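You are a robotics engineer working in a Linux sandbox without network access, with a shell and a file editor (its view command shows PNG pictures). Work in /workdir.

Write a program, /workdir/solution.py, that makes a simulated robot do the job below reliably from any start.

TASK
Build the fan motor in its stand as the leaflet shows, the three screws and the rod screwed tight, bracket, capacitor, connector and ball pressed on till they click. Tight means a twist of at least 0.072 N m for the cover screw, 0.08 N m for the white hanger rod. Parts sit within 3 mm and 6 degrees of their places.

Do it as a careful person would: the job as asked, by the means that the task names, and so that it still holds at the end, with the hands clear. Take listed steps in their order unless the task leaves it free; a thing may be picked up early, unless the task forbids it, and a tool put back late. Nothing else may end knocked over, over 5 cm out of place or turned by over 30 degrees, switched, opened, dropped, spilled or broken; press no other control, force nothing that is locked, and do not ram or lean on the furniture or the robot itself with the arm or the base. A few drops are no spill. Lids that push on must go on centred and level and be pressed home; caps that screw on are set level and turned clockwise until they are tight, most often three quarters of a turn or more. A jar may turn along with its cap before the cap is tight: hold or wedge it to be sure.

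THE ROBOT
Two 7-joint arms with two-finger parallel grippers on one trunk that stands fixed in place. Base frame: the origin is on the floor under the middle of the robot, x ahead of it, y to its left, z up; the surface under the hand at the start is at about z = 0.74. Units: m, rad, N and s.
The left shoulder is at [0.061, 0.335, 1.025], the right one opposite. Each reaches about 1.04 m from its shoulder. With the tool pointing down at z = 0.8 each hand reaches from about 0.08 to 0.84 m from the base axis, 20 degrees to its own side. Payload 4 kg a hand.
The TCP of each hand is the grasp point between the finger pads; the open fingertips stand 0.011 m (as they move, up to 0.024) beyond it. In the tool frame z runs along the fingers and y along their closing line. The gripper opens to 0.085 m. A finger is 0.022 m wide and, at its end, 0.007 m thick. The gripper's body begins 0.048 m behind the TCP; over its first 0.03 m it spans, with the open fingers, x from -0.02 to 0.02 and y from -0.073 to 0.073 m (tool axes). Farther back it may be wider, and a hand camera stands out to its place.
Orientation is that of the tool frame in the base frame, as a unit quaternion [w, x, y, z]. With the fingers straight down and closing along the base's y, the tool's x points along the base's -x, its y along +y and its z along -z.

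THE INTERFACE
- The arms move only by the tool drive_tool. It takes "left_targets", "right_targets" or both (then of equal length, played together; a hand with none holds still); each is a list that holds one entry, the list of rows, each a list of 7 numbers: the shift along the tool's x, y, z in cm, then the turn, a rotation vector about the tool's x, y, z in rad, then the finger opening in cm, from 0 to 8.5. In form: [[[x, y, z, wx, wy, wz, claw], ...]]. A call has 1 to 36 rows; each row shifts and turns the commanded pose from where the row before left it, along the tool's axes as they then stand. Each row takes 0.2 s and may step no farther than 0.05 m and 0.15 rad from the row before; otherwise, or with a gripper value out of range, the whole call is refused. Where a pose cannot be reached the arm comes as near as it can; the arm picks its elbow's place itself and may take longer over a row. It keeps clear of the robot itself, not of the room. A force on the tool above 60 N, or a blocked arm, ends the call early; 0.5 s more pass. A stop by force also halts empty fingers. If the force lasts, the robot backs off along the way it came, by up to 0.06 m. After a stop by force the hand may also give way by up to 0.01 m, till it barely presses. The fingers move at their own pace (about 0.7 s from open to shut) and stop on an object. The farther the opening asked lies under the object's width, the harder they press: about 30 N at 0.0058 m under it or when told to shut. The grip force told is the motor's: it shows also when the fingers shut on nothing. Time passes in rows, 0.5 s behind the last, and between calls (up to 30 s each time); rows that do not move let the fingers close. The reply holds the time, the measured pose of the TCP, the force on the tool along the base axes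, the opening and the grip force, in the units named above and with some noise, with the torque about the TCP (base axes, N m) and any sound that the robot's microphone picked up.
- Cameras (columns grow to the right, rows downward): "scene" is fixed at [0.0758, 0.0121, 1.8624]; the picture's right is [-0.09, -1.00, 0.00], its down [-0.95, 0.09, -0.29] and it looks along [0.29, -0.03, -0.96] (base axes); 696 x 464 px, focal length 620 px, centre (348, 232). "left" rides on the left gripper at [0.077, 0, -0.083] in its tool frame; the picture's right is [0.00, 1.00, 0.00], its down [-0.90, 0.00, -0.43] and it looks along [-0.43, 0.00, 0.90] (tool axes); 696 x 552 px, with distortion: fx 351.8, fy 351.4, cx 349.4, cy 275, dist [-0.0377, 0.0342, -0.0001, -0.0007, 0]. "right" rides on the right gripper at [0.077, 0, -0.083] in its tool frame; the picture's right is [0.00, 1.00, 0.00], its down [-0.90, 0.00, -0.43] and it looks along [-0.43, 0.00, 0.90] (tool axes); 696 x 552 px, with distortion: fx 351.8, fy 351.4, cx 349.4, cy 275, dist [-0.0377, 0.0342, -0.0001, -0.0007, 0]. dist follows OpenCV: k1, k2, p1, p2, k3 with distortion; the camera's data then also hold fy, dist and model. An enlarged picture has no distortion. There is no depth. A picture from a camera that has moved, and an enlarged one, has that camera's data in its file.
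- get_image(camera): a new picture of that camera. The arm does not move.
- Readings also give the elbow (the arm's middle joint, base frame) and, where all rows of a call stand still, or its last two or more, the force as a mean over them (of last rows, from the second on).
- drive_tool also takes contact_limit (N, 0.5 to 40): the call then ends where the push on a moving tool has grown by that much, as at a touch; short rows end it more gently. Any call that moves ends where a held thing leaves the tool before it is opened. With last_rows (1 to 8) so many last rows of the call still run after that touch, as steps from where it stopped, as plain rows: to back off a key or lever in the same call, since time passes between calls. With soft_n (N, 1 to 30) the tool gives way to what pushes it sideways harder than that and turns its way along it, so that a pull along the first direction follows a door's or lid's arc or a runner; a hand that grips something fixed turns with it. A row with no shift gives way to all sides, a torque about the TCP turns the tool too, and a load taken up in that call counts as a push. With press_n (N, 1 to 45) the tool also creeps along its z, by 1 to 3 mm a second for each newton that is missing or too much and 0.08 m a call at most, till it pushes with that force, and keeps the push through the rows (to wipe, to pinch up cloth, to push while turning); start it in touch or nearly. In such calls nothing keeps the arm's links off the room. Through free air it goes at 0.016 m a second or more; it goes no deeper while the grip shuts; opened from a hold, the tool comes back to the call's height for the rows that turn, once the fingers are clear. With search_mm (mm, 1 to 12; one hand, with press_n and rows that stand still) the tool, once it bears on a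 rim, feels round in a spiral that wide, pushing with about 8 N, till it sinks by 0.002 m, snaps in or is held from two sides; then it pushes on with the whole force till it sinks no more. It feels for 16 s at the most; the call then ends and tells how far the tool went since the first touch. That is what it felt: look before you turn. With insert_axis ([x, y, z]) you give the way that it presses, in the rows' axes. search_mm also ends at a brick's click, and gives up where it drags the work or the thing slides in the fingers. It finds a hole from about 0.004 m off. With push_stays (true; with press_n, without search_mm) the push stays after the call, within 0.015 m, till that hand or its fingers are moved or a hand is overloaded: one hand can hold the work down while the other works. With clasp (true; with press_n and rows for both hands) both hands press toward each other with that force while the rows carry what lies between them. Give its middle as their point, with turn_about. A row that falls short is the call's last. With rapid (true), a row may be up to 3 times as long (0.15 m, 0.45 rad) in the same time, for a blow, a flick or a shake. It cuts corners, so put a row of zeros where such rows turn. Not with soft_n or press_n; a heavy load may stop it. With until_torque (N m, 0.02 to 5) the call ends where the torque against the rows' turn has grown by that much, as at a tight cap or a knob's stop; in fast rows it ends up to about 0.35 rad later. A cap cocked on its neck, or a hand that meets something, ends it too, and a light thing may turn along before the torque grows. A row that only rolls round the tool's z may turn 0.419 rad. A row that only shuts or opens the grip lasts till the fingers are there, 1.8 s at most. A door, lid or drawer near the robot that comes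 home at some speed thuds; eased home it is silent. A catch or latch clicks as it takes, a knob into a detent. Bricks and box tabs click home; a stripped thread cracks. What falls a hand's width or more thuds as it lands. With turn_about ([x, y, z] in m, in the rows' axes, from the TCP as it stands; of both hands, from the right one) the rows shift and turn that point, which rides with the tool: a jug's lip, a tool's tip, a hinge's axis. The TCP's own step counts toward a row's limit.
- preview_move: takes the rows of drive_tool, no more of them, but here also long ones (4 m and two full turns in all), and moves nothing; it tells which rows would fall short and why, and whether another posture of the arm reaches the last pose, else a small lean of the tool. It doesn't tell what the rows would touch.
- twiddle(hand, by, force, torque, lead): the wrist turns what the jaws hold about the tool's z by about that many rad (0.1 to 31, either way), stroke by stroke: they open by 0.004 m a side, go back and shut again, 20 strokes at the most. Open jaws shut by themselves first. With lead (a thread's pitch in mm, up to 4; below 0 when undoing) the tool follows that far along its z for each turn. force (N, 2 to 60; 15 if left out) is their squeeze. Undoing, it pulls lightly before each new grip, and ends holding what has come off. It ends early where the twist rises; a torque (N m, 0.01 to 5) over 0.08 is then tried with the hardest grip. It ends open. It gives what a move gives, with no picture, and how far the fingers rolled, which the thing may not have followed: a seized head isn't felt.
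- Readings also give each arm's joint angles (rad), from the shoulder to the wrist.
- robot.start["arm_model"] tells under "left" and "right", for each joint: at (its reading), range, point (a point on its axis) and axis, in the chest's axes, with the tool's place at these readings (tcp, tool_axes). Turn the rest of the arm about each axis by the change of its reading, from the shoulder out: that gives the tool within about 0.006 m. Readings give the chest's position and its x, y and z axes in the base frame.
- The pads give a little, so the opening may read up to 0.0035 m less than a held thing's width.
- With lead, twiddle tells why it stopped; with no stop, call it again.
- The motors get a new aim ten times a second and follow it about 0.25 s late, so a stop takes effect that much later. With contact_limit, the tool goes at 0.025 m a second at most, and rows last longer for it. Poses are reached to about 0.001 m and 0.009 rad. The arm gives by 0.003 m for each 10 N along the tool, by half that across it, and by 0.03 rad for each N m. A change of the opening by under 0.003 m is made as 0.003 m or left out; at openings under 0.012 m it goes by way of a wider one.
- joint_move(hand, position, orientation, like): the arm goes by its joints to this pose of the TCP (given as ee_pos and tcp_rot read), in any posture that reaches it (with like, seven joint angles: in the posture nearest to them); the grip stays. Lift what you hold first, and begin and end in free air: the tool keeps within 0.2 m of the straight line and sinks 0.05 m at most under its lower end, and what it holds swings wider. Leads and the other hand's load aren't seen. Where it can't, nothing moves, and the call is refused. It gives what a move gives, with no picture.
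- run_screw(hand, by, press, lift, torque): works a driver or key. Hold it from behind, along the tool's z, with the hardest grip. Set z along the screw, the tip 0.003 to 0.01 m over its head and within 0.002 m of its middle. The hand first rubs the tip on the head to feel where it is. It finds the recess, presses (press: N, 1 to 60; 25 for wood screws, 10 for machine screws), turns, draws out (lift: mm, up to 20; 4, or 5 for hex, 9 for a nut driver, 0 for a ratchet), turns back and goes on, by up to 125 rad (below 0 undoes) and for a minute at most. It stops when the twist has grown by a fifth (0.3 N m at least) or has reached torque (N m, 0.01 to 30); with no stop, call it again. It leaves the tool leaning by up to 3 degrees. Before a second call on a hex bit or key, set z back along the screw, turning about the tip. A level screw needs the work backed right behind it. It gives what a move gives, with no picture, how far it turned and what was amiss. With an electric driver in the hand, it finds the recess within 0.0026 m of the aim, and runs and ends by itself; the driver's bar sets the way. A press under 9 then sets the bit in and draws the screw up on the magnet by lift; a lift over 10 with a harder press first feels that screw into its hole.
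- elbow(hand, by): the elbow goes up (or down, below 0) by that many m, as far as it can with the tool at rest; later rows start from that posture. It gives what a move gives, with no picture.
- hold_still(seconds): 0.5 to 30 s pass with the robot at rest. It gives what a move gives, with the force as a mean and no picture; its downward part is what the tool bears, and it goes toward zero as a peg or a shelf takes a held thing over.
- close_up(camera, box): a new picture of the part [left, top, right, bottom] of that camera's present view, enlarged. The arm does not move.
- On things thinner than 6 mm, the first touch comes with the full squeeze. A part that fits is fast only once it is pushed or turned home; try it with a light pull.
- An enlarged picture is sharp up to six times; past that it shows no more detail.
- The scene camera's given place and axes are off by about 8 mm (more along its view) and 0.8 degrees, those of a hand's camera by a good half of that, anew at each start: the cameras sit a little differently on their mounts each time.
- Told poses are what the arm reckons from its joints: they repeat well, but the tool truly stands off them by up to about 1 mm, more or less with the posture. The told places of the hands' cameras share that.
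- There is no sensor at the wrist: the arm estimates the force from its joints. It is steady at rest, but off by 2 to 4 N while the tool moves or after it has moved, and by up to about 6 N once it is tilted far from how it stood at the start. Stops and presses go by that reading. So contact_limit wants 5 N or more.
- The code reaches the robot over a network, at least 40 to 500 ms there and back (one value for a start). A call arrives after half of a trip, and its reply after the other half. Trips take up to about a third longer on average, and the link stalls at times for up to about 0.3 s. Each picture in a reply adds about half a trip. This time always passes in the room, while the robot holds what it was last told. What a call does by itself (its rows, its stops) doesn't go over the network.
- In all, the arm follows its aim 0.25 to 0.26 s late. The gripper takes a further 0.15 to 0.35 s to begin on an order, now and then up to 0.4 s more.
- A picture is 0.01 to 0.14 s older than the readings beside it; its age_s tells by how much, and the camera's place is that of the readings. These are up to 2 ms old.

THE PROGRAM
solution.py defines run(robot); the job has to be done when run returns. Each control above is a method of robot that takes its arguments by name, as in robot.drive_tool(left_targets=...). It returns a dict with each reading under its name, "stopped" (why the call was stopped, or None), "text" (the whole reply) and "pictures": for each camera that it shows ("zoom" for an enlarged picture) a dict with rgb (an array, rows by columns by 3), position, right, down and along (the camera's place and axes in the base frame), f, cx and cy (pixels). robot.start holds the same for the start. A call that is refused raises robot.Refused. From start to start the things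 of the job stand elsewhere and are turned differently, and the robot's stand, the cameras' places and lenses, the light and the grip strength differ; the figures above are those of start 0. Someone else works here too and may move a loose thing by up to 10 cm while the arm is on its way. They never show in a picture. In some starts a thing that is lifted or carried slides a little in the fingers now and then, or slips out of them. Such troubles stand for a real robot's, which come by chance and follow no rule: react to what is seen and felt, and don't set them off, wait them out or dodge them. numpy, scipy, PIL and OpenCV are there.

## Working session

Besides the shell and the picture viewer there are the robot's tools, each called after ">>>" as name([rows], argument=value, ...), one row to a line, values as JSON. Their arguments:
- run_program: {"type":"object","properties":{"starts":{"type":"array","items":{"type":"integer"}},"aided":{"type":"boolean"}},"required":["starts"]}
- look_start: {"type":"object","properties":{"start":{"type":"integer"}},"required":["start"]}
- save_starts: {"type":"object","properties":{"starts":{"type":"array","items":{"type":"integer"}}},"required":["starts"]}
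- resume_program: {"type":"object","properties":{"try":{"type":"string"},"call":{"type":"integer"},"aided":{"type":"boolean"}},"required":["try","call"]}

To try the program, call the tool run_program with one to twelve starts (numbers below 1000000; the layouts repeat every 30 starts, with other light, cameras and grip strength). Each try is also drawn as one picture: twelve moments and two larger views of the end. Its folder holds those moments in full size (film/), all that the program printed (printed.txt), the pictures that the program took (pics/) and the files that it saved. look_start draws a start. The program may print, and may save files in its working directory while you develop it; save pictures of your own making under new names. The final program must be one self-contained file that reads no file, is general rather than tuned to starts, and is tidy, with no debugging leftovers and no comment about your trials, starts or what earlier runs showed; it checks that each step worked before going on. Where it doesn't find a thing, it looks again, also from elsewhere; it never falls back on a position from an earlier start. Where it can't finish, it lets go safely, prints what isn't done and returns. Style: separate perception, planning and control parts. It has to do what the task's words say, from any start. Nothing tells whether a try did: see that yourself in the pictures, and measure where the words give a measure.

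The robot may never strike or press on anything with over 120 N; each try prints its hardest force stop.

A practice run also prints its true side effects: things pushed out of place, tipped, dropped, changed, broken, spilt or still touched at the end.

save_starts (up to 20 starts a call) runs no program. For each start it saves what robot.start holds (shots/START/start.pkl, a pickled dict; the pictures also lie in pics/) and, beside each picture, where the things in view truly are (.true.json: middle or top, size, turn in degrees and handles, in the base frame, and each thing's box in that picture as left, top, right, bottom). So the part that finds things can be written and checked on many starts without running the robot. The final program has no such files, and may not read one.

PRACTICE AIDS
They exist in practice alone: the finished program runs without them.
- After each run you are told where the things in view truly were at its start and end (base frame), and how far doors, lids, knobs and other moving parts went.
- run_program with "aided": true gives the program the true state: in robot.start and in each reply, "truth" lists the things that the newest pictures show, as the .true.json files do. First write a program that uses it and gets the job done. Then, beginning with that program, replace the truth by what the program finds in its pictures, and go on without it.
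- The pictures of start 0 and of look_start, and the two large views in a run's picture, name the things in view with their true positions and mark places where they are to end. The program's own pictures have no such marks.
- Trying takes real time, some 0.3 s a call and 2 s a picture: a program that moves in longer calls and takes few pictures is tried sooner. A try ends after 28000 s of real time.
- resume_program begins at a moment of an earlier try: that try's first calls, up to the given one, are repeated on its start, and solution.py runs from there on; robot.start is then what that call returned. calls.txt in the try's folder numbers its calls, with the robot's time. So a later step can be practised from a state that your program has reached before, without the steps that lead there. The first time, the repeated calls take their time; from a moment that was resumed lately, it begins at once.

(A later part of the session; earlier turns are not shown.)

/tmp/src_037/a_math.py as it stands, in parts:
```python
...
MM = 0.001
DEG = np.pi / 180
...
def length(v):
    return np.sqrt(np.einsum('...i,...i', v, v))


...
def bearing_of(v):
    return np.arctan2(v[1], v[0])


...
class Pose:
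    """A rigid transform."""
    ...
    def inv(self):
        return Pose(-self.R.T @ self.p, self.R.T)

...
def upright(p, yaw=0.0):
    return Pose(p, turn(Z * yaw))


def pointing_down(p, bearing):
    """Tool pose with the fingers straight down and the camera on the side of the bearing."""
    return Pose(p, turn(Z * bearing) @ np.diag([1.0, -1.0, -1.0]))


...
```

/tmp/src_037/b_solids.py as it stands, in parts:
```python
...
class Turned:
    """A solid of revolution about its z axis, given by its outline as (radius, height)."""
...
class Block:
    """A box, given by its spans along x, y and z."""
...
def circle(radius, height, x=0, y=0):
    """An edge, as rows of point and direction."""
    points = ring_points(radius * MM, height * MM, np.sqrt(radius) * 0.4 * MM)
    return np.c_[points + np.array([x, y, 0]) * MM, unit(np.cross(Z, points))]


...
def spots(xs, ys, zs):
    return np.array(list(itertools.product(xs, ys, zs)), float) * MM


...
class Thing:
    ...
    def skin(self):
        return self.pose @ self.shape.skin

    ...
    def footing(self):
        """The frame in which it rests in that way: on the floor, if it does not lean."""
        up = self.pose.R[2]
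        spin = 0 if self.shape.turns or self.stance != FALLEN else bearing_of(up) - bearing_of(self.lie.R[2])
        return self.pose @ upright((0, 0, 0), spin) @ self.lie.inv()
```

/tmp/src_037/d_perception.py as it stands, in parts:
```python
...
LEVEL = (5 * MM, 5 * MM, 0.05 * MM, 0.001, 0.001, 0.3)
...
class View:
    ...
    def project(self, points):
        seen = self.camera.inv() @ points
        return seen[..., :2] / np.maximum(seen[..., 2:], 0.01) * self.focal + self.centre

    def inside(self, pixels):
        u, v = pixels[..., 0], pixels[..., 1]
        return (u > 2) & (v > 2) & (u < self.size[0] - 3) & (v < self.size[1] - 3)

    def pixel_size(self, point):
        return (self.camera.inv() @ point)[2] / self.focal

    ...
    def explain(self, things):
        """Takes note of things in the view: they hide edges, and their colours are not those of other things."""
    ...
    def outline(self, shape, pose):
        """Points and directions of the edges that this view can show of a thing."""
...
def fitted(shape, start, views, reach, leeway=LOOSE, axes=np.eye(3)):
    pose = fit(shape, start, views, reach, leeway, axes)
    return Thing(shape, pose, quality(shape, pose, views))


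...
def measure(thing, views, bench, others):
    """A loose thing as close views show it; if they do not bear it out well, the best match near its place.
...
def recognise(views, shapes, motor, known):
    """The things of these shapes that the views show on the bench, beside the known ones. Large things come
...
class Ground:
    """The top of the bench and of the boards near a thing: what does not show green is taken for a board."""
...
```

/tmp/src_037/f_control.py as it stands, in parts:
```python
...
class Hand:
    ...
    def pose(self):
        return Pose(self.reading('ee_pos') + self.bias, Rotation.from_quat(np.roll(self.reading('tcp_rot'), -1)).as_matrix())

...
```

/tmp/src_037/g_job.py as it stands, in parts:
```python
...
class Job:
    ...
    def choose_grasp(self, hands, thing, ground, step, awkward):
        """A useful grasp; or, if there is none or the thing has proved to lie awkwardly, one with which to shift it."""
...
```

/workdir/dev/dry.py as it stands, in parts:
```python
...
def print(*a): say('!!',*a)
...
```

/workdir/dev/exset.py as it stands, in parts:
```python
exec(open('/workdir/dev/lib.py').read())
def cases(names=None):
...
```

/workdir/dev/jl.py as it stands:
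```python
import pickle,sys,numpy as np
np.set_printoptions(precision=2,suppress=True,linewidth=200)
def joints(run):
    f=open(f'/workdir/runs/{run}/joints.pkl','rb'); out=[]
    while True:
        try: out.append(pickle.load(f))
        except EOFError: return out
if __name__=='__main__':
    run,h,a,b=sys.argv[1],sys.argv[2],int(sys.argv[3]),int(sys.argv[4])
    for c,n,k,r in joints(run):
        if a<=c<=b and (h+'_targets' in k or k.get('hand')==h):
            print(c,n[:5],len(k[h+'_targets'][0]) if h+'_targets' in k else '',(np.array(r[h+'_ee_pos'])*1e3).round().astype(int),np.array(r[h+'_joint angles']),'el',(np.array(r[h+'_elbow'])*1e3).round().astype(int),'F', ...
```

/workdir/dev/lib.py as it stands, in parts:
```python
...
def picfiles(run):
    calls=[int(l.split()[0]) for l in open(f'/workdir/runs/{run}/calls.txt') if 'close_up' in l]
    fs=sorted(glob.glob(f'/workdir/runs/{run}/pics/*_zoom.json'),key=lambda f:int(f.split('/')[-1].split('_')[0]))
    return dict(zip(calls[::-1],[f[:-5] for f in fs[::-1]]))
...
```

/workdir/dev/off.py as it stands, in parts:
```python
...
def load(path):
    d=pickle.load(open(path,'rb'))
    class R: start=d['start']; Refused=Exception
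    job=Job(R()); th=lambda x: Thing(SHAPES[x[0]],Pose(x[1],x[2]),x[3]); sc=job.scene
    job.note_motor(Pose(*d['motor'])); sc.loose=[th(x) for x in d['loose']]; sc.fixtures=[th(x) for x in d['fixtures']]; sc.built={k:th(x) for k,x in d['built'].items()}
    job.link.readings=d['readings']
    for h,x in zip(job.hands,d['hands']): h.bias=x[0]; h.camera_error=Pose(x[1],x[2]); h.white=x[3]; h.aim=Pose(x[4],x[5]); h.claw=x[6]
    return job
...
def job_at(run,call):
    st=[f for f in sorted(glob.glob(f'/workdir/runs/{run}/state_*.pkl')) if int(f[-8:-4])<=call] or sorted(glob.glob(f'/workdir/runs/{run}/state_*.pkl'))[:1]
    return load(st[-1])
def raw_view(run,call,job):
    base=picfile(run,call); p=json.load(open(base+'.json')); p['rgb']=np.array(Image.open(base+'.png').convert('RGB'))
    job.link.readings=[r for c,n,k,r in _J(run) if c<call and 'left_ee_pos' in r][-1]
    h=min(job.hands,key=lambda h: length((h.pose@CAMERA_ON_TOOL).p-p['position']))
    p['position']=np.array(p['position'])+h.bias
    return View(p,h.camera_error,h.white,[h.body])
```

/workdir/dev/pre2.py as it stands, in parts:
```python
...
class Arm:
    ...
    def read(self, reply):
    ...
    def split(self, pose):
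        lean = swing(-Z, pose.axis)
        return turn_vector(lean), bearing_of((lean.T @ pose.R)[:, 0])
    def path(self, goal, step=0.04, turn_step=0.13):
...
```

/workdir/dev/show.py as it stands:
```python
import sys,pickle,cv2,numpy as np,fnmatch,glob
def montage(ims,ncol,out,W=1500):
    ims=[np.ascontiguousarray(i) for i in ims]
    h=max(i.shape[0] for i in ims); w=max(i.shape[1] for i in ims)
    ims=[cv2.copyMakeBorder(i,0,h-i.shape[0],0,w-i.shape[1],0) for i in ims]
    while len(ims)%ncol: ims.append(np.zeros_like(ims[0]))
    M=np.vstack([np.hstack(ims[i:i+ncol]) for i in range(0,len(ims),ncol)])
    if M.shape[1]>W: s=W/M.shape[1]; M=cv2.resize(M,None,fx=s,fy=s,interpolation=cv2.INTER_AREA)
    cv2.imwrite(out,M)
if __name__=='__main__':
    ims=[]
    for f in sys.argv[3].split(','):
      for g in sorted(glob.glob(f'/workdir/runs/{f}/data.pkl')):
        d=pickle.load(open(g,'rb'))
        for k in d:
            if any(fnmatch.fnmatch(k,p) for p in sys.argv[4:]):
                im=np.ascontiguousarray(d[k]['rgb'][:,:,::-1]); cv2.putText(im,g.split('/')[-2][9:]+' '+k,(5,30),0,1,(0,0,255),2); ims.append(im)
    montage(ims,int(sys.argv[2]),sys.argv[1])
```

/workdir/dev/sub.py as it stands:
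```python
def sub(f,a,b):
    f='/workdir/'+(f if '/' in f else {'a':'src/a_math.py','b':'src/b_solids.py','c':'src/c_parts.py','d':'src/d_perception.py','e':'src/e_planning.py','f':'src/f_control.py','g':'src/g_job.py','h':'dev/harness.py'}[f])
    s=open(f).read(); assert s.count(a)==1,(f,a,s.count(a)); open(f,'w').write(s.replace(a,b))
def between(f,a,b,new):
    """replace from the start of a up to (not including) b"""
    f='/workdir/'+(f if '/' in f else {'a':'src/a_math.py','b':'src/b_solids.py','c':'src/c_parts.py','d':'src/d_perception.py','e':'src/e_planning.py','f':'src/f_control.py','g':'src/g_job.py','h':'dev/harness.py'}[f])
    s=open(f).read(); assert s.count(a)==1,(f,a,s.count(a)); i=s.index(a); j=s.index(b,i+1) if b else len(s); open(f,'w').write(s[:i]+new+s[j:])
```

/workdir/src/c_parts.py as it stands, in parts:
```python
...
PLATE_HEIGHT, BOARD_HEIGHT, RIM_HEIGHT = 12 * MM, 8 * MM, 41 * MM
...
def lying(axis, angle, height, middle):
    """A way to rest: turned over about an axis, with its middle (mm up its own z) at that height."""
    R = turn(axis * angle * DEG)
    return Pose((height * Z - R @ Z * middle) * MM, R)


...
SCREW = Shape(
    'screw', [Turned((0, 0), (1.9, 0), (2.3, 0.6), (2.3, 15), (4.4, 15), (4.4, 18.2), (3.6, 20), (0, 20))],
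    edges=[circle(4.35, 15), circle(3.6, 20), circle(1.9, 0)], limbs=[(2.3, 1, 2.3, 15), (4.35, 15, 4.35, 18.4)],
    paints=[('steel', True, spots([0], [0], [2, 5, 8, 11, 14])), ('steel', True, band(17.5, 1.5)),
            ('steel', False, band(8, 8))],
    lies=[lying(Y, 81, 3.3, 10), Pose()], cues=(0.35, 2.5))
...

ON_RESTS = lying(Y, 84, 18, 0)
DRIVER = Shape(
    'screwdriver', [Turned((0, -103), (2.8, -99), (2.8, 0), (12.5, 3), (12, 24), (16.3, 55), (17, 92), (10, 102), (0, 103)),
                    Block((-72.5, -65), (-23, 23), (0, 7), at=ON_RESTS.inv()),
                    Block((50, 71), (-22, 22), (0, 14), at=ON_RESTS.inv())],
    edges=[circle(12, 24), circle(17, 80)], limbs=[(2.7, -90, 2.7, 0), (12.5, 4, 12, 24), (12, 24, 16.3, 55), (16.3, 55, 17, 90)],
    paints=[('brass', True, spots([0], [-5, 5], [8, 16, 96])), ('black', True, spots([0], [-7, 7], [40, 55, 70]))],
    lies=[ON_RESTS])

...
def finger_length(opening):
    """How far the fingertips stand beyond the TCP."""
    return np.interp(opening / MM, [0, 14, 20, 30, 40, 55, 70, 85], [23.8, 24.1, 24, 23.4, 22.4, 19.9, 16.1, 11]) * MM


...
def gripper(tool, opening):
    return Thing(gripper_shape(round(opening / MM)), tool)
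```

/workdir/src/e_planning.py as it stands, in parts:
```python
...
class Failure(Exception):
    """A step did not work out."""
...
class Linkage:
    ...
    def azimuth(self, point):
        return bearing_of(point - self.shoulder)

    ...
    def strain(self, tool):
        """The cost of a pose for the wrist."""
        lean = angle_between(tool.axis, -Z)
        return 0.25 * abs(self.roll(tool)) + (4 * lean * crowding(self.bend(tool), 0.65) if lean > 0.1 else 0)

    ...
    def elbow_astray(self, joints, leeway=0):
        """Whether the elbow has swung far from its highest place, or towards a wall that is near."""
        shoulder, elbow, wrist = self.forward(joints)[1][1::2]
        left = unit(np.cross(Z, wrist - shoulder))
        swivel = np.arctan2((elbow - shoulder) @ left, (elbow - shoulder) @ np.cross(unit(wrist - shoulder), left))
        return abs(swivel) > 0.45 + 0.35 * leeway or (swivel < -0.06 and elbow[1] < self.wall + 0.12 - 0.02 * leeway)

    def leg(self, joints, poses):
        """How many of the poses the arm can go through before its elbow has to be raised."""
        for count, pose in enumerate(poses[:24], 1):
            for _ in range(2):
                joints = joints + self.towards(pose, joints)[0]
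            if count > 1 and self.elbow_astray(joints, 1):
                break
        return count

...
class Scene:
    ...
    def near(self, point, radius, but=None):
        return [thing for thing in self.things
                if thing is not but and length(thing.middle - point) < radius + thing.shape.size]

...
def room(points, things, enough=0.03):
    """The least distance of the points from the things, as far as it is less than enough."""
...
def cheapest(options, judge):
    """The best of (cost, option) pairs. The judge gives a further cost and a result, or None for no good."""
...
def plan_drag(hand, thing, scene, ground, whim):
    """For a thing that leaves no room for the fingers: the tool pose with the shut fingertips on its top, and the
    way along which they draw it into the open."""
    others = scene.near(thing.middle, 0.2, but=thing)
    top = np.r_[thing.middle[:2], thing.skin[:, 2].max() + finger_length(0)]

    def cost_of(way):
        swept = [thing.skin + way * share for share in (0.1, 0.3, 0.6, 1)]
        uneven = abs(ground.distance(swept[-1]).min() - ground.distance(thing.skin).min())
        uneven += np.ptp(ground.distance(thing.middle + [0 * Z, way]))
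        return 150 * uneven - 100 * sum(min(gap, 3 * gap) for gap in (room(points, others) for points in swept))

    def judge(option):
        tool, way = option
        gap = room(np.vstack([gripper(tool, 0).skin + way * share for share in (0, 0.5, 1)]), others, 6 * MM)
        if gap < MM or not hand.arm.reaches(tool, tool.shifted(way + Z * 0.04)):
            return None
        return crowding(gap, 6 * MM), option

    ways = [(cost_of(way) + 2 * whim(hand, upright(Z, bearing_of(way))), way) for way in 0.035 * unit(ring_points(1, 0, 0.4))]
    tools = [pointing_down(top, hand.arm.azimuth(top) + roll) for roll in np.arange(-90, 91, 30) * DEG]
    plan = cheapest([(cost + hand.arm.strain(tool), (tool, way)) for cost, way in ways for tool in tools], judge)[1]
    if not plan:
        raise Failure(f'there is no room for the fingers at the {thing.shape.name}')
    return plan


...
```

```bash
cd /workdir; cat > /tmp/e4.py <<'EOF'
import sys; sys.path.insert(0,'dev')
from sub import *
sub('e',"    top = np.r_[thing.middle[:2], thing.skin[:, 2].max() + finger_length(0)]\n",
"""    height = thing.skin[:, 2].max()
    top = np.r_[thing.skin[thing.skin[:, 2] > height - 1.5 * MM, :2].mean(0), height + finger_length(0)]
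""")
between('e',"    tools = [pointing_down(top, hand.arm.azimuth(top) + roll)","    if not plan:\n        raise Failure(f'there is no room for the fingers","""    tools = [pointing_down(top, hand.arm.azimuth(top) + roll) @ Pose([x * MM, y * MM, 0])
             for roll in np.arange(-90, 91, 15) * DEG for x in (0, -8, 8) for y in (0, -5, 5)]
    tools = [(hand.arm.strain(tool) + 100 * length(tool.p - top), tool) for tool in tools
             if room(gripper(tool, 0).skin, others, 2 * MM) > MM]
    plan = cheapest([(cost + further, (tool, way)) for cost, way in ways for further, tool in tools], judge)[1]
""")
EOF
python3 /tmp/e4.py; cat > /tmp/t4.py <<'EOF'
exec(open('/workdir/dev/off.py').read())
run='037_start56'; job=job_at(run,540); sc=job.scene
calls=[c for c in sorted(picfiles(run)) if c<=job_at.__globals__['pickle'].load(open(sorted(glob.glob(f'runs/{run}/state_*.pkl'))[0],'rb'))['calls']][-8:]
V=[raw_view(run,c,job) for c in calls]; d=recognise(V,[DRIVER],sc.motor,[])[0]; old=[t for t in sc.fixtures if t.shape is DRIVER][0]
print('driver',d.quality,d.pose.p*1e3,d.pose.axis,old.pose.p*1e3); sc.fixtures.remove(old); sc.fixtures.append(d)
print([(t.shape.name,(t.middle*1e3).round()) for t in sc.loose if t.shape is SCREW])
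sc.loose=[t for t in sc.loose if t.shape is not SCREW]
for c in (548,554,556,576,578,586,1264,662):
    v=raw_view(run,c,job); r=recognise([v],[SCREW],sc.motor,sc.things); print(c,[((t.middle*1e3).round(),round(t.quality,2),t.stance) for t in r])
    if c==1264: s=r
if s:
    s=s[0]; v=raw_view(run,1264,job); g=Ground(v,s.middle,sc.bench); sc.loose.append(s); step=job.steps[8]
    for h in job.hands: h.aim=h.home
    t0=time.process_time(); gr,p=job.choose_grasp(job.hands,s,g,step,False); print(p,gr and (gr.hand.name,gr.width,gr.opening,(s.footing.inv()@gr.tool).p,(s.footing.inv()@gr.tool).R[:,0]),time.process_time()-t0)
    t0=time.process_time(); tool,way=plan_drag(job.hands[1],s,sc,g,job.whim); print(tool.p,tool.R[:,0],way,s.pose@(Z*.0175),time.process_time()-t0)
EOF
python3 /tmp/t4.py
```

```text
driver 0.5540939108185378 [ 345.8  -108.04  766.4 ] [-0.   -0.99  0.1 ] [ 345.89 -103.32  768.4 ]
[('screw', array([ 268., -200.,  752.])), ('screw', array([ 308., -175.,  752.]))]
548 [(array([355., -20., 752.]), np.float64(0.61), 'fallen')]
554 [(array([356., -21., 752.]), np.float64(0.62), 'fallen')]
556 [(array([356., -20., 752.]), np.float64(0.59), 'fallen')]
576 [(array([356., -21., 752.]), np.float64(0.44), 'fallen')]
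578 [(array([355., -20., 752.]), np.float64(0.6), 'fallen')]
586 [(array([356., -20., 752.]), np.float64(0.58), 'fallen')]
1264 [(array([356., -20., 752.]), np.float64(0.59), 'fallen')]
662 [(array([357., -20., 752.]), np.float64(0.45), 'fallen')]
shift None 1.542823887
[ 0.36 -0.01  0.78] [-0.03  1.    0.  ] [0.02 0.03 0.  ] [ 0.36 -0.01  0.75] 0.14431068099999944
```

```bash
cd /workdir; cat > /tmp/t5.py <<'EOF'
exec(open('/workdir/dev/off.py').read())
for run in [r.split('/')[-1] for r in sorted(glob.glob('runs/037_*'))+sorted(glob.glob('runs/036_*'))[:4]]:
    f=sorted(glob.glob(f'runs/{run}/state_*.pkl'))[0]; n=pickle.load(open(f,'rb'))['calls']; job=load(f); sc=job.scene
    V=[raw_view(run,c,job) for c in [c for c in sorted(picfiles(run)) if c<=n][-8:-4]]
    d=recognise(V,[DRIVER],sc.motor,[])[0]; old=[t for t in sc.fixtures if t.shape is DRIVER][0]
    print(run,'%.2f'%d.quality,((d.pose.p-sc.motor.p)*1e3).round(1),round(bearing_of(d.pose.axis)/DEG,1),'old %.2f'%old.quality,((old.pose.p-sc.motor.p)*1e3).round(1),round(bearing_of(old.pose.axis)/DEG,1))
EOF
python3 /tmp/t5.py
```

```text
037_start56 0.55 [ -72.1 -264.2  -15. ] -90.2 old 0.65 [ -72.1 -259.4  -13. ] -90.3
037_start57 0.57 [ -70.9 -265.1  -15. ] -91.2 old 0.64 [ -71.2 -259.7  -13. ] -90.9
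037_start58 0.62 [ -72.7 -260.3  -15. ] -89.3 old 0.64 [ -71.7 -259.5  -13. ] -90.4
037_start59 0.61 [ -70.5 -260.3  -15. ] -91.1 old 0.64 [ -71.  -259.4  -13. ] -90.9
037_start60 0.60 [ -70.7 -260.3  -15. ] -91.1 old 0.64 [ -71.4 -259.5  -13. ] -91.0
037_start61 0.59 [ -73.  -260.1  -15. ] -89.2 old 0.66 [ -71.5 -259.5  -13. ] -90.7
037_start62 0.61 [ -72.7 -260.4  -15. ] -89.5 old 0.63 [ -71.4 -259.6  -13. ] -90.9
037_start65 0.60 [ -71.  -260.3  -15. ] -91.0 old 0.58 [ -71.2 -260.7  -13. ] -91.2
037_start66 0.69 [ -72.3 -260.2  -15. ] -90.1 old 0.64 [ -71.5 -259.2  -13. ] -90.9
037_start68 0.61 [ -71.1 -259.9  -15. ] -91.3 old 0.65 [ -71.8 -259.2  -13. ] -90.5
037_start71 0.54 [ -72.6 -264.7  -15. ] -90.4 old 0.64 [ -71.9 -259.6  -13. ] -91.1
037_start84 0.55 [ -70.8 -264.5  -15. ] -91.3 old 0.65 [ -71.3 -259.5  -13. ] -90.8
036_start35 0.63 [ -72.9 -260.2  -15. ] -89.4 old 0.65 [ -71.7 -259.3  -13. ] -90.7
036_start41 0.62 [ -70.5 -260.4  -15. ] -91.1 old 0.64 [ -70.9 -259.6  -13. ] -91.0
036_start42 0.62 [ -72.8 -260.5  -15. ] -89.4 old 0.65 [ -71.5 -259.7  -13. ] -90.8
036_start43 0.60 [ -72.8 -260.4  -15. ] -89.5 old 0.63 [ -71.3 -259.5  -13. ] -91.1
```

```bash
cd /workdir; cat > /tmp/t5.py <<'EOF'
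exec(open('/workdir/dev/off.py').read())
S=[]
for run in [r.split('/')[-1] for r in sorted(glob.glob('runs/037_*'))]:
    f=sorted(glob.glob(f'runs/{run}/state_*.pkl'))[0]; n=pickle.load(open(f,'rb'))['calls']; job=load(f); sc=job.scene
    V=[raw_view(run,c,job) for c in [c for c in sorted(picfiles(run)) if c<=n][-8:-4]]; old=[t for t in sc.fixtures if t.shape is DRIVER][0]
    S.append((sc,[v for v in V if v.inside(v.project(old.pose@np.array([[0,0,-.09],[0,0,.09]]))).all()],old))
print([len(s[1]) for s in S])
for h in (14,15.5,17,18.5,20):
  row=[]
  for tilt in (84,85,86,88):
    r=[fitted(DRIVER,upright([*old.pose.p[:2],sc.bench+BOARD_HEIGHT],-np.pi/2)@lying(Y,tilt,h,0),V[:2],2*MM,LEVEL) for sc,V,old in S if V]
    o=np.array([t.pose.p-s[0].motor.p for t,s in zip(r,[s for s in S if s[1]])])*1e3
    row.append('%.2f (%.1f %.1f ±%.1f %.1f)'%(np.mean([t.quality for t in r]),*o.mean(0)[:2],*o.std(0)[:2]))
  print(h,*row)
EOF
python3 /tmp/t5.py
```

```text
[1, 1, 1, 1, 1, 1, 1, 1, 1, 1, 1, 1]
14 0.57 (-71.7 -260.7 ±0.6 1.7) 0.56 (-71.7 -260.7 ±0.6 1.6) 0.53 (-71.7 -260.3 ±0.6 1.4) 0.52 (-71.8 -260.4 ±0.8 1.5)
15.5 0.62 (-71.6 -261.4 ±0.5 0.2) 0.61 (-71.7 -261.3 ±0.7 0.2) 0.62 (-71.7 -261.3 ±0.7 0.3) 0.59 (-71.8 -261.2 ±0.7 0.3)
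17 0.62 (-71.7 -260.8 ±0.6 0.2) 0.62 (-71.7 -260.7 ±0.7 0.2) 0.63 (-71.9 -260.7 ±0.7 0.2) 0.62 (-72.0 -260.7 ±0.5 0.2)
18.5 0.62 (-71.6 -260.2 ±0.7 0.2) 0.63 (-71.8 -260.2 ±0.7 0.2) 0.62 (-71.7 -260.1 ±0.7 0.2) 0.63 (-71.9 -260.0 ±0.6 0.2)
20 0.64 (-71.7 -259.6 ±0.6 0.2) 0.64 (-71.7 -259.6 ±0.5 0.2) 0.64 (-71.7 -259.5 ±0.6 0.2) 0.65 (-71.9 -259.5 ±0.2 0.2)
```

```bash
cd /workdir; python3 - <<'EOF'
import sys; sys.path.insert(0,'dev')
from sub import *
sub('c',"ON_RESTS = lying(Y, 84, 18, 0)","ON_RESTS = lying(Y, 85, 17, 0)")
sub('c',"Block((-72.5, -65), (-23, 23), (0, 7)","Block((-73.5, -66), (-23, 23), (0, 8)")
sub('c',"Block((50, 71), (-22, 22), (0, 14)","Block((49, 70), (-22, 22), (0, 15)")
sub('c',"    edges=[circle(12, 24), circle(17, 80)], limbs=[(2.7, -90, 2.7, 0), (12.5, 4, 12, 24), (12, 24, 16.3, 55), (16.3, 55, 17, 90)],\n",
"    edges=[circle(12, 24), circle(17, 80)],\n    limbs=[(2.7, -90, 2.7, 0), (12.5, 4, 12, 24), (12, 24, 16.3, 55), (16.3, 55, 17, 90)],\n")
EOF
cat > /tmp/t5.py <<'EOF'
exec(open('/workdir/dev/off.py').read())
for run in [r.split('/')[-1] for r in sorted(glob.glob('runs/037_*'))+sorted(glob.glob('runs/036_*'))+sorted(glob.glob('runs/032_*'))]:
    f=sorted(glob.glob(f'runs/{run}/state_*.pkl'))[0]; n=pickle.load(open(f,'rb'))['calls']; job=load(f); sc=job.scene
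    V=[raw_view(run,c,job) for c in [c for c in sorted(picfiles(run)) if c<=n][-8:-4]]
    d=recognise(V,[DRIVER],sc.motor,[])[0]
    print(run[-2:],'%.2f'%d.quality,((d.pose.p-sc.motor.p)*1e3).round()[:2],round(bearing_of(d.pose.axis)/DEG,1),end=' | ')
EOF
python3 /tmp/t5.py; python3 /tmp/t4.py
```

```text
56 0.62 [ -72. -261.] -90.2 | 57 0.62 [ -71. -261.] -91.1 | 58 0.62 [ -73. -261.] -89.4 | 59 0.54 [ -71. -266.] -91.2 | 60 0.56 [ -71. -265.] -91.3 | 61 0.60 [ -73. -261.] -89.6 | 62 0.53 [ -73. -266.] -89.7 | 65 0.60 [ -73. -261.] -89.6 | 66 0.62 [ -73. -260.] -89.5 | 68 0.60 [ -71. -260.] -91.3 | 71 0.66 [ -73. -261.] -90.5 | 84 0.60 [ -71. -261.] -91.3 | 35 0.62 [ -73. -261.] -89.5 | 41 0.61 [ -71. -261.] -91.2 | 42 0.61 [ -73. -261.] -89.6 | 43 0.53 [ -73. -266.] -89.7 | 45 0.57 [ -73. -260.] -89.1 | 46 0.62 [ -73. -260.] -89.6 | 48 0.62 [ -73. -260.] -89.7 | 50 0.67 [ -72. -261.] -90.4 | 51 0.53 [ -72. -261.] -90.1 | 53 0.60 [ -73. -260.] -89.7 | 54 0.62 [ -71. -261.] -91.3 | 55 0.61 [ -73. -261.] -89.6 | 33 0.61 [ -71. -260.] -91.1 | 34 0.62 [ -73. -261.] -89.6 | 36 0.67 [ -73. -261.] -90.4 | 37 0.64 [ -72. -261.] -90.5 | 39 0.65 [ -72. -261.] -90.3 | 40 0.55 [ -71. -265.] -91.3 | 44 0.62 [ -73. -260.] -89.5 | 47 0.55 [ -73. -265.] -89.5 | 49 0.54 [ -71. -266.] -91.2 | 52 0.63 [ -71. -261.] -91.4 | driver 0.6247932770710195 [ 345.78 -104.74  765.4 ] [-0.   -1.    0.09] [ 345.89 -103.32  768.4 ]
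[('screw', array([ 268., -200.,  752.])), ('screw', array([ 308., -175.,  752.]))]
548 [(array([355., -20., 752.]), np.float64(0.48), 'fallen')]
554 [(array([356., -21., 752.]), np.float64(0.56), 'fallen')]
556 [(array([356., -20., 752.]), np.float64(0.51), 'fallen')]
576 [(array([356., -21., 752.]), np.float64(0.38), 'fallen')]
578 [(array([355., -20., 752.]), np.float64(0.52), 'fallen')]
586 [(array([356., -20., 752.]), np.float64(0.49), 'fallen')]
1264 [(array([ 308., -134.,  752.]), np.float64(0.35), 'fallen')]
662 [(array([357., -20., 752.]), np.float64(0.45), 'fallen')]
shift ('right', np.float64(0.020120508075688773), np.float64(0.034120508075688775), array([0.  , 0.  , 0.02]), array([-0.5 , -0.87,  0.  ])) 0.2641905710000003
[ 0.31 -0.13  0.78] [0.91 0.42 0.  ] [-0.01 -0.03  0.  ] [ 0.31 -0.13  0.75] 0.08064846300000017
```

```bash
cd /workdir; python3 - <<'EOF'
import sys; sys.path.insert(0,'dev')
from sub import *
sub('c',"[8, 16, 96])), ('black', True, spots([0], [-7, 7], [40, 55, 70]))]","[8, 21, 83, 96])), ('black', True, spots([0], [-7, 7], [27, 52, 77]))]")
EOF
python3 /tmp/t5.py; echo; cat > /tmp/t6.py <<'EOF'
exec(open('/tmp/t4.py').read().split("for c in (548")[0])
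s=recognise([raw_view(run,548,job)],[SCREW],sc.motor,sc.things)[0]
for cs in ((1264,662),(662,1264),(1264,)):
    vs=[raw_view(run,c,job) for c in cs]
    for v in vs: v.explain(sc.near(s.middle,.1))
    m=measure(s,vs,sc.bench,sc.things); print(cs,m and (m.quality,m.middle*1e3,m.pose.axis))
s=m or s
v=raw_view(run,1264,job); g=Ground(v,s.middle,sc.bench); sc.loose.append(s); step=job.steps[8]
for h in job.hands: h.aim=h.home
t0=time.process_time(); gr,p=job.choose_grasp(job.hands,s,g,step,False); print(p,gr and (gr.hand.name,gr.width,gr.opening,(s.footing.inv()@gr.tool).p,(s.footing.inv()@gr.tool).R[:,0]),time.process_time()-t0)
t0=time.process_time(); tool,way=plan_drag(job.hands[1],s,sc,g,job.whim); print(tool.p*1e3,tool.R[:,0],way*1e3,s.pose@(Z*.0175)*1e3,time.process_time()-t0)
EOF
python3 /tmp/t6.py
```

```text
56 0.47 [ -71. -265.] -91.2 | 57 0.45 [ -73. -261.] -89.5 | 58 0.49 [ -71. -266.] -91.3 | 59 0.46 [ -71. -266.] -91.2 | 60 0.49 [ -71. -265.] -91.3 | 61 0.44 [ -72. -260.] -90.0 | 62 0.46 [ -71. -265.] -91.3 | 65 0.45 [ -73. -261.] -89.6 | 66 0.46 [ -73. -260.] -89.5 | 68 0.48 [ -71. -265.] -91.4 | 71 0.51 [ -73. -265.] -90.5 | 84 0.44 [ -71. -261.] -91.3 | 35 0.46 [ -73. -261.] -89.5 | 41 0.47 [ -73. -265.] -89.5 | 42 0.46 [ -71. -261.] -91.2 | 43 0.46 [ -73. -266.] -89.7 | 45 0.44 [ -73. -265.] -89.0 | 46 0.49 [ -71. -265.] -91.4 | 48 0.48 [ -73. -266.] -89.7 | 50 0.45 [ -73. -261.] -89.7 | 51 0.33 [ -72. -260.] -90.6 | 53 0.47 [ -72. -264.] -90.3 | 54 0.45 [ -71. -261.] -91.3 | 55 0.44 [ -73. -260.] -90.1 | 33 0.48 [ -71. -265.] -91.1 | 34 0.47 [ -73. -265.] -89.7 | 36 0.44 [ -71. -260.] -91.0 | 37 0.50 [ -71. -266.] -91.5 | 39 0.51 [ -73. -266.] -90.3 | 40 0.49 [ -71. -265.] -91.3 | 44 0.45 [ -71. -260.] -91.2 | 47 0.47 [ -73. -265.] -89.5 | 49 0.48 [ -71.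 -266.] -91.2 | 52 0.46 [ -71. -261.] -91.4 | 
driver 0.46657900308393757 [ 346.88 -109.31  765.4 ] [-0.02 -1.    0.09] [ 345.89 -103.32  768.4 ]
[('screw', array([ 268., -200.,  752.])), ('screw', array([ 308., -175.,  752.]))]
(1264, 662) (np.float64(0.5248962349492983), array([356.39, -20.21, 751.69]), array([0.39, 0.91, 0.16]))
(662, 1264) (np.float64(0.5248962349492972), array([356.39, -20.21, 751.69]), array([0.39, 0.91, 0.16]))
(1264,) (np.float64(0.3511807621858989), array([356.31, -20.33, 751.7 ]), array([0.4 , 0.9 , 0.16]))
shift None 1.6540028189999996
[364.14 -13.75 780.8 ] [-0.03  1.    0.  ] [17.5  30.31  0.  ] [359.29 -13.55 752.87] 0.13596663499999995
```

```bash
cd /workdir; cat > /tmp/t2.py <<'EOF'
exec(open('/workdir/dev/off.py').read())
ims=[]
for run,c in (('037_start56',None),('037_start58',None),('037_start56',621),('036_start35',612)):
    f=sorted(glob.glob(f'runs/{run}/state_*.pkl'))[0]; n=pickle.load(open(f,'rb'))['calls']; job=load(f); sc=job.scene
    P=upright(sc.motor.p+[-.0717,-.2607,-RIM_HEIGHT+BOARD_HEIGHT],-np.pi/2)@ON_RESTS
    V=[raw_view(run,k,job) for k in ([c] if c else [c for c in sorted(picfiles(run)) if c<=n][-8:-4])]
    v=max(V,key=lambda v:v.inside(v.project(P@DRIVER.skin)).mean())
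    ctr=v.project(P@(Z*0.05)); r=0.065/v.pixel_size(P.p); s=350/r
    M=np.array([[s,0,350-s*ctr[0]],[0,s,350-s*ctr[1]]]); im=cv2.warpAffine(np.uint8(v.rgb)[...,::-1].copy(),M,(700,700),flags=cv2.INTER_CUBIC)
    f=lambda P:(v.project(P)@M[:,:2].T+M[:,2])
    for p in f(v.outline(DRIVER,P)[0]): cv2.circle(im,tuple(p.astype(int).tolist()),2,(0,0,255),-1)
    for z in range(0,110,10): cv2.circle(im,tuple(f(P@(Z*z*MM)).astype(int).tolist()),3,(0,255,0),-1)
    ims.append(im)
cv2.imwrite('/tmp/m.png',np.vstack([np.hstack(ims[:2]),np.hstack(ims[2:])]))
EOF
python3 /tmp/t2.py
```

```text
(no output)
```

View /tmp/m.png

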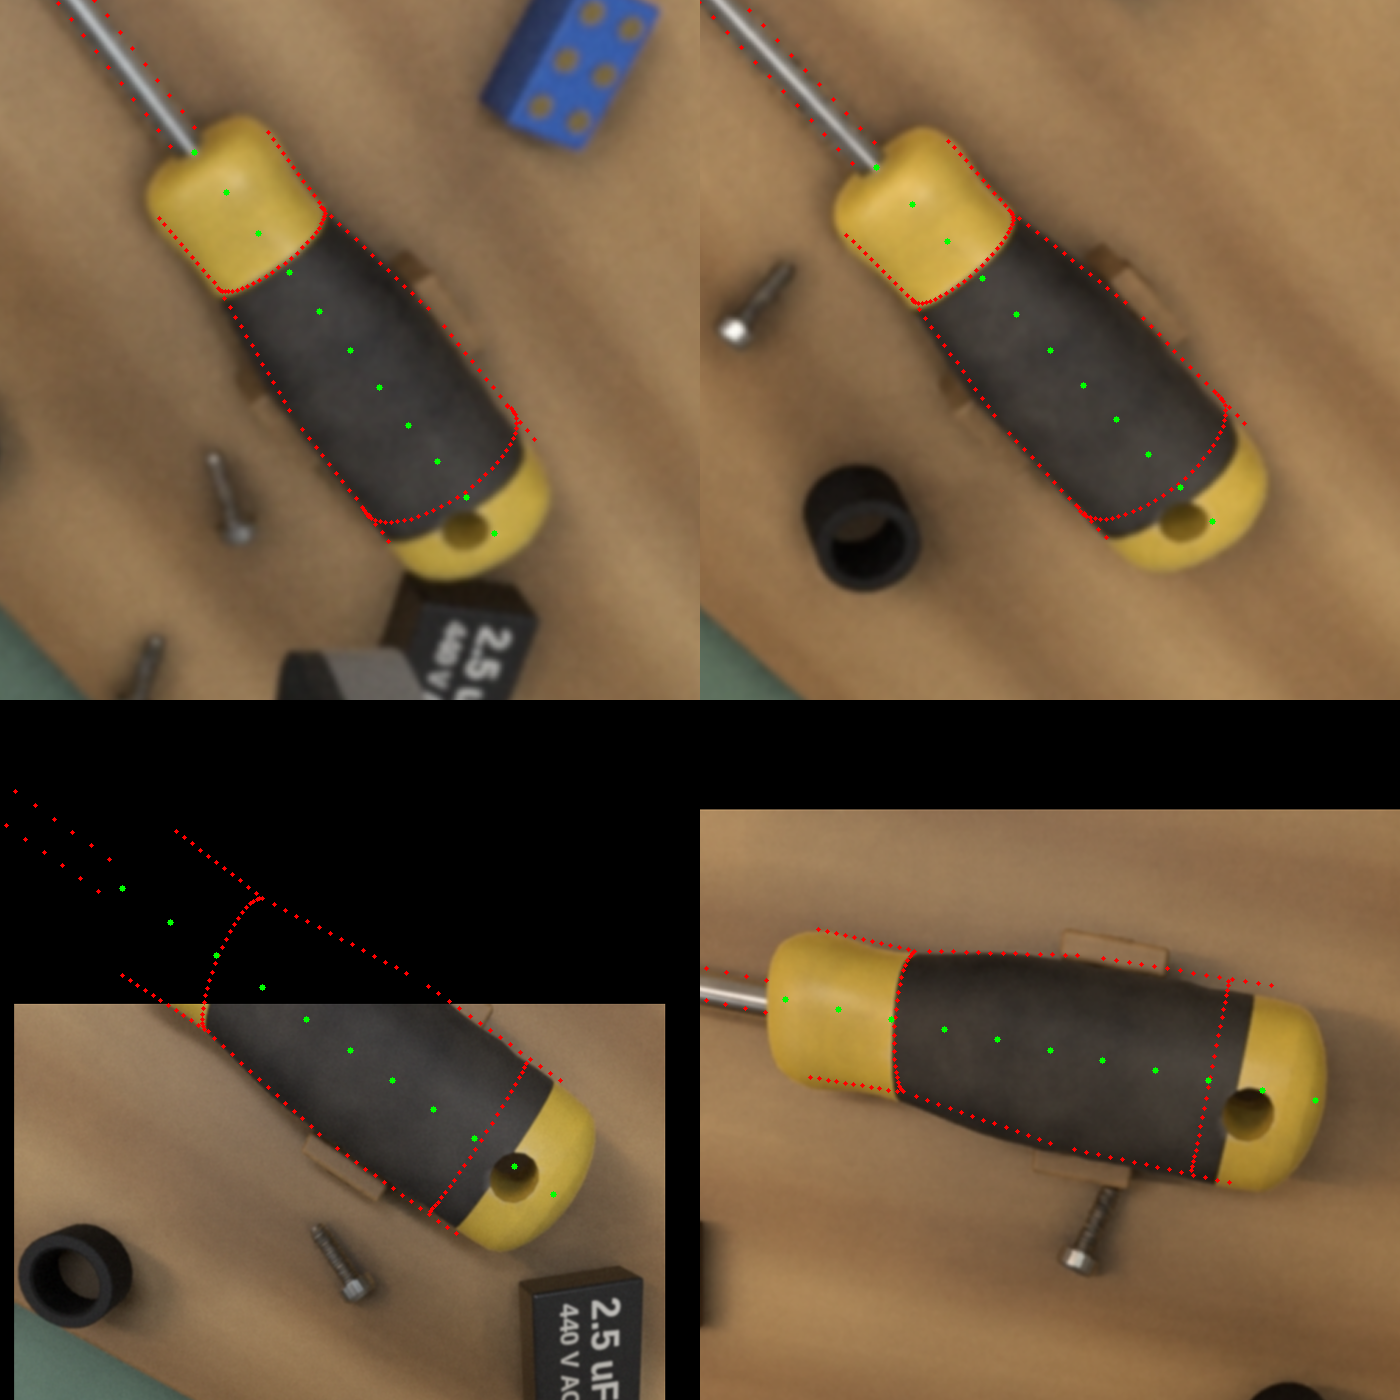

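```bash
cd /workdir; python3 - <<'EOF'
import sys; sys.path.insert(0,'dev')
from sub import *
sub('c',"[8, 21, 83, 96])), ('black', True, spots([0], [-7, 7], [27, 52, 77]))]","[8, 16, 96])), ('black', True, spots([0], [-7, 7], [40, 55, 70]))]")
sub('c',"circle(12, 24), circle(17, 80)","circle(12.3, 24), circle(16.3, 85)")
sub('c',"limbs=[(2.7, -90, 2.7, 0), (12.5, 4, 12, 24), (12, 24, 16.3, 55), (16.3, 55, 17, 90)]","limbs=[(2.5, -90, 2.5, 0), (13.3, 6, 12.3, 24), (12.3, 24, 16.3, 46), (17.2, 58, 16.3, 85)]")
sub('c',"Turned((0, -103), (2.8, -99), (2.8, 0), (12.5, 3), (12, 24), (16.3, 55), (17, 92), (10, 102), (0, 103)),",
"Turned((0, -103), (2.6, -99), (2.6, -1), (10, -1), (13.3, 5), (12.3, 24), (16.3, 46), (17.2, 58),\n                           (16.2, 92), (10, 101), (0, 102)),")
EOF
python3 /tmp/t5.py; echo; python3 /tmp/t6.py
```

```text
56 0.74 [ -72. -261.] -90.2 | 57 0.75 [ -71. -261.] -91.1 | 58 0.75 [ -72. -261.] -90.1 | 59 0.73 [ -71. -261.] -91.0 | 60 0.72 [ -71. -261.] -91.2 | 61 0.74 [ -72. -261.] -90.2 | 62 0.77 [ -72. -261.] -90.2 | 65 0.79 [ -72. -261.] -90.1 | 66 0.83 [ -73. -260.] -90.1 | 68 0.72 [ -71. -260.] -91.2 | 71 0.81 [ -73. -261.] -90.4 | 84 0.77 [ -72. -261.] -90.2 | 35 0.79 [ -72. -261.] -90.1 | 41 0.74 [ -71. -261.] -91.1 | 42 0.80 [ -72. -261.] -90.2 | 43 0.79 [ -72. -261.] -90.3 | 45 0.75 [ -72. -261.] -89.5 | 46 0.72 [ -73. -260.] -89.5 | 48 0.76 [ -72. -261.] -90.2 | 50 0.82 [ -72. -261.] -90.3 | 51 0.64 [ -72. -260.] -90.0 | 53 0.81 [ -72. -261.] -90.2 | 54 0.77 [ -72. -261.] -90.2 | 55 0.74 [ -73. -261.] -90.2 | 33 0.75 [ -71. -260.] -91.0 | 34 0.78 [ -72. -261.] -90.2 | 36 0.81 [ -73. -260.] -90.3 | 37 0.76 [ -72. -261.] -90.4 | 39 0.77 [ -73. -261.] -90.3 | 40 0.72 [ -71. -261.] -91.0 | 44 0.77 [ -73. -260.] -89.7 | 47 0.79 [ -72.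 -261.] -90.1 | 49 0.72 [ -71. -261.] -91.1 | 52 0.75 [ -71. -261.] -91.2 | 
driver 0.7394289262571819 [ 345.6 -104.5  765.4] [-0.   -1.    0.09] [ 345.89 -103.32  768.4 ]
[('screw', array([ 268., -200.,  752.])), ('screw', array([ 308., -175.,  752.]))]
(1264, 662) (np.float64(0.5622210544459116), array([356.39, -20.2 , 751.69]), array([0.39, 0.91, 0.16]))
(662, 1264) (np.float64(0.5622210544459143), array([356.39, -20.2 , 751.69]), array([0.39, 0.91, 0.16]))
(1264,) (np.float64(0.553590076930321), array([356.34, -20.26, 751.7 ]), array([0.4 , 0.9 , 0.16]))
shift None 1.6032346630000003
[359.16 -13.81 780.8 ] [-0.03  1.    0.  ] [17.5  30.31  0.  ] [359.31 -13.48 752.87] 0.12812393899999996
```

```bash
cd /workdir; python3 - <<'EOF'
import sys; sys.path.insert(0,'dev')
from sub import *
sub('e','''        """How many of the poses the arm can go through before its elbow has to be raised."""''','''        """How many of the poses the arm can go through before its elbow may have to be raised."""''')
sub('e',"            if count > 1 and self.elbow_astray(joints, 1):\n","            if count > 1 and (self.elbow_astray(joints, 1) or abs(joints[5]) < 0.2):\n")
EOF
(python3 dev/dry.py 0 2 > /tmp/d0.txt 2>&1 &) ; (python3 dev/dry.py 1 2 > /tmp/d1.txt 2>&1 &); grep -n "PRINT" runs/037_*/log.txt | cut -c1-150
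```

```text
runs/037_start56/log.txt:63: 215   391 PRINT upper bearing: the left hand was stopped: stopped in row 6 (left hand): the held thing left the tool; the
runs/037_start56/log.txt:131: 418   803 PRINT screw 2: the left hand was stopped: stopped in row 4 (left hand): the held thing left the tool; the comm
runs/037_start56/log.txt:142: 452   863 PRINT screw 2: the left hand was stopped: stopped in row 4 (left hand): the held thing left the tool; the comm
runs/037_start56/log.txt:169: 534  1011 PRINT screw 2: the left hand was stopped: stopped in row 12 (left hand): the held thing left the tool; the com
runs/037_start56/log.txt:240: 852  1569 PRINT screw 3: the screw was not where it had been seen 
runs/037_start56/log.txt:244: 892  1626 PRINT screw 3: the screw was not where it had been seen 
runs/037_start56/log.txt:258: 977  1757 PRINT screw 3: the screw was not where it had been seen 
runs/037_start56/log.txt:272:1062  1888 PRINT screw 3: the screw was not where it had been seen 
runs/037_start56/log.txt:276:1104  1951 PRINT screw 3: the screw was not where it had been seen 
runs/037_start56/log.txt:279:1136  1994 PRINT screw 3: the screw was not where it had been seen 
runs/037_start56/log.txt:282:1170  2040 PRINT screw 3: the screw was not where it had been seen 
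runs/037_start56/log.txt:297:1256  2176 PRINT screw 3: the screw was not where it had been seen 
runs/037_start56/log.txt:300:1276  2208 PRINT screw 3: the screw was not where it had been seen 
runs/037_start56/log.txt:302:1288  2220 PRINT screw 3: the screw was not where it had been seen 
runs/037_start56/log.txt:305:1320  2263 PRINT screw 3: the screw was not where it had been seen 
runs/037_start56/log.txt:319:1405  2391 PRINT screw 3: the screw was not where it had been seen 
runs/037_start56/log.txt:324:1446  2447 PRINT screw 3: the screw was not where it had been seen 
runs/037_start56/log.txt:337:1530  2576 PRINT screw 3: the screw was not where it had been seen 
runs/037_start56/log.txt:351:1615  2708 PRINT screw 3: the screw was not where it had been seen 
runs/037_start56/log.txt:364:1699  2838 PRINT screw 3: the screw was not where it had been seen 
runs/037_start56/log.txt:365:1699  2838 PRINT giving up at the screw 3; not done: screw 3, collar, bracket, capacitor, connector, rod, bell, ball 
runs/037_start58/log.txt:47: 178   338 PRINT spacer: the fingers missed the spacer 
runs/037_start58/log.txt:76: 259   469 PRINT upper cover: the left hand was stopped: stopped in row 3 (left hand): the held thing left the tool; the c
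runs/037_start58/log.txt:83: 280   499 PRINT upper cover: the left hand was stopped: stopped in row 5 (left hand): the held thing left the tool; the c
runs/037_start58/log.txt:181: 565  1147 PRINT screw 3: the right hand was stopped: stopped in row 5 (right hand): the held thing left the tool; the co
runs/037_start58/log.txt:270: 817  1662 PRINT connector: the right hand was stopped: stopped in row 16 (right hand): the held thing left the tool; the
runs/037_start61/log.txt:220: 701  1383 PRINT collar: the collar was not where it had been seen 
runs/037_start62/log.txt:116: 395   849 PRINT screw 2: the fingers met something at the screw 
runs/037_start62/log.txt:121: 408   867 PRINT screw 2: the fingers met something at the screw 
runs/037_start62/log.txt:228: 734  1649 PRINT bracket: the bracket has moved 
runs/037_start62/log.txt:256: 805  1790 PRINT capacitor: the right hand was stopped: stopped in row 2 (right hand): the arm was blocked (upper arm on 
runs/037_start62/log.txt:267: 826  1827 PRINT capacitor: the right hand cannot reach [ 0.6 -0.2  0.8] 
runs/037_start65/log.txt:200: 620  1322 PRINT bracket: the fingers missed the bracket 
runs/037_start65/log.txt:248: 745  1538 PRINT rod: the rod has slipped from the fingers 
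runs/037_start65/log.txt:276: 836  1785 PRINT bell: the right hand was stopped: stopped in row 5 (right hand): the held thing left the tool; the comma
runs/037_start66/log.txt:278: 842  1780 PRINT bell: the right hand was stopped: stopped in row 5 (right hand): the held thing left the tool; the comma
runs/037_start68/log.txt:14:  76   176 PRINT lower bearing: the bearing has moved 
runs/037_start68/log.txt:16:  88   192 PRINT lower bearing: the bearing was not where it had been seen 
runs/037_start71/log.txt:114: 370   857 PRINT screw 2: the right hand was stopped: stopped in row 17 (right hand): the held thing left the tool; the c
runs/037_start71/log.txt:155: 497  1198 PRINT screw 3: the screw was not where it had been seen 
runs/037_start84/log.txt:181: 601  1352 PRINT collar: the collar has moved 
runs/037_start84/log.txt:183: 615  1379 PRINT collar: the collar was not where it had been seen 
runs/037_start84/log.txt:266: 871  1978 PRINT bell: the right hand was stopped: stopped in row 5 (right hand): the held thing left the tool; the comma
```

```bash
cd /workdir; W=190 dev/lg 037_start58 160 196 "xxxx" | cut -c1-190; echo; W=190 dev/lg 037_start65 606 634 xxxx; echo; W=190 dev/lg 037_start62 380 425 xxxx
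```

```text
 164 317 inspect stator miss (0.4 0.2 0) [0.96, 0.86] free (-0.1 0.1 -0.4) tilt 0.1 [0.95, 0.87] yaw 0.1 truth d(-0.3 -0.7 0.5) t0 y-50.0
 164 317 ===== spacer cpu 42 02:56
 170 326 examined left spacer q 0.46 (404.7 574.9 753.5) yaw 0 moved (-3.1 1.9 -5.8) truth d(0.7 0.9 3.5) t35 y155.0
 170 326 grasp work left in footing (0.0 0.0 25.7) lean 0 tilt 0 roll -5 open 35.50
 174 331 hover (0.1 0.1 0.0) edge 0.44
 175 334 sank left left -0.40 at (404.4 575.0 773.8)
 178 338 PRINT spacer: the fingers missed the spacer 
 184 345 examined left spacer q 0.88 (398.2 585.4 745.5) yaw 0.0 moved (-6.5 10.5 -8.0) truth d(-0.8 -0.6 0.5) t0 y173.0
 184 345 grasp work left in footing (0.0 0.0 25.7) lean 0 tilt 0 roll 53 open 35.50
 188 350 hover (-0.2 0.2 0.0) edge 0.84
 189 353 sank left left 0.30 at (398.3 585.1 766.5)
 191 356 picked opening 21.10 in hand (0.4 0.0 25.9) grip 33.50

 612 1303 examined right bracket q 0.72 (512.6 -116.0 755.5) yaw 0.1 moved (-0.5 0.5 0) truth d(-0.4 1.0 0.5) t0 y-90.0
 612 1303 grasp work right in footing (0.0 0.0 30.9) lean 0 tilt 0 roll -115 open 35.60
 616 1314 hover (-0.2 -0.5 0) edge 0.87
 617 1317 sank right left 0.50 at (512.9 -116.2 779.9)
 620 1322 PRINT bracket: the fingers missed the bracket 
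 626 1332 examined right bracket q 0.79 (525.9 -140.7 755.5) yaw 0.1 moved (13.3 -24.8 0) truth d(-0.1 1.3 0.5) t0 y-90.0
 626 1332 grasp work right in footing (0.0 -6.8 29.7) lean 20 tilt 20 roll -99 open 29.60
 631 1346 hover (-0.1 0 0) edge 0.86
 632 1349 sank right left -0.70 at (525.9 -147.7 777.5)
 634 1352 picked opening 20.90 in hand (3.5 0 29.9) grip 32.90

 380 821 gauged -0.70
 380 821 ===== screw 2 cpu 62 03:05
 388 836 examined right screw q 0.70 (421.0 -225.5 751.4) tilt 81.0 yaw 92.7 moved (-0.2 0.2 0) truth d(0.0 0.5 0.4) t81 y-147.0
 388 836 grasp shift right in footing (15.0 0 24.7) lean 0 tilt 0 roll 74 open 22.80
 392 843 hover (-0.5 -0.3 0.0) edge 0.42
 394 848 sank right left 10.50 at (421.0 -210.5 780.3)
 395 849 PRINT screw 2: the fingers met something at the screw 
 401 855 examined right screw q 0.70 (421.0 -226.2 751.4) tilt 81.0 yaw 92.0 moved (-0.1 -0.7 0) truth d(0 -0.2 0.4) t81 y-147.0
 401 855 grasp shift right in footing (15.0 0.0 24.7) lean 0 tilt 0 roll 74 open 22.80
 405 861 hover (-0.3 0.3 0) edge 0.44
 407 866 sank right left 9.30 at (421.1 -211.7 779.1)
 408 867 PRINT screw 2: the fingers met something at the screw 
 414 876 examined right screw q 0.53 (421.4 -226.2 751.4) tilt 81.0 yaw 92.2 moved (0.4 0 0.0) truth d(0.4 -0.2 0.4) t81 y-147.0
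 414 876 grasp shift right in footing (15.0 0.0 24.7) lean 0 tilt 0 roll 74 open 22.80
 418 884 hover (-0.6 0.1 0) edge 0.44
 420 889 sank right left 1.80 at (420.8 -211.1 771.6)
 422 893 picked opening 8.80 in hand (-25.2 0.0 23.0) grip 37.00
```

```bash
cd /workdir; python3 - <<'EOF'
exec(open('/workdir/dev/lib.py').read())
ims=[]
for run,a,b in (('037_start58',165,174),('037_start65',607,626),('037_start62',384,393)):
    for c,f in sorted(picfiles(run).items()):
        if a<=c<=b:
            im=cv2.resize(cv2.imread(f+'.png'),(420,333),interpolation=cv2.INTER_AREA); cv2.putText(im,run[-2:]+' '+str(c),(4,20),0,0.7,(0,255,255),2); ims.append(im)
n=4
while len(ims)%n: ims.append(ims[0]*0)
cv2.imwrite('/tmp/m.png',np.vstack([np.hstack(ims[i:i+n]) for i in range(0,len(ims),n)])); print(len(ims))
EOF
```

```text
12
```

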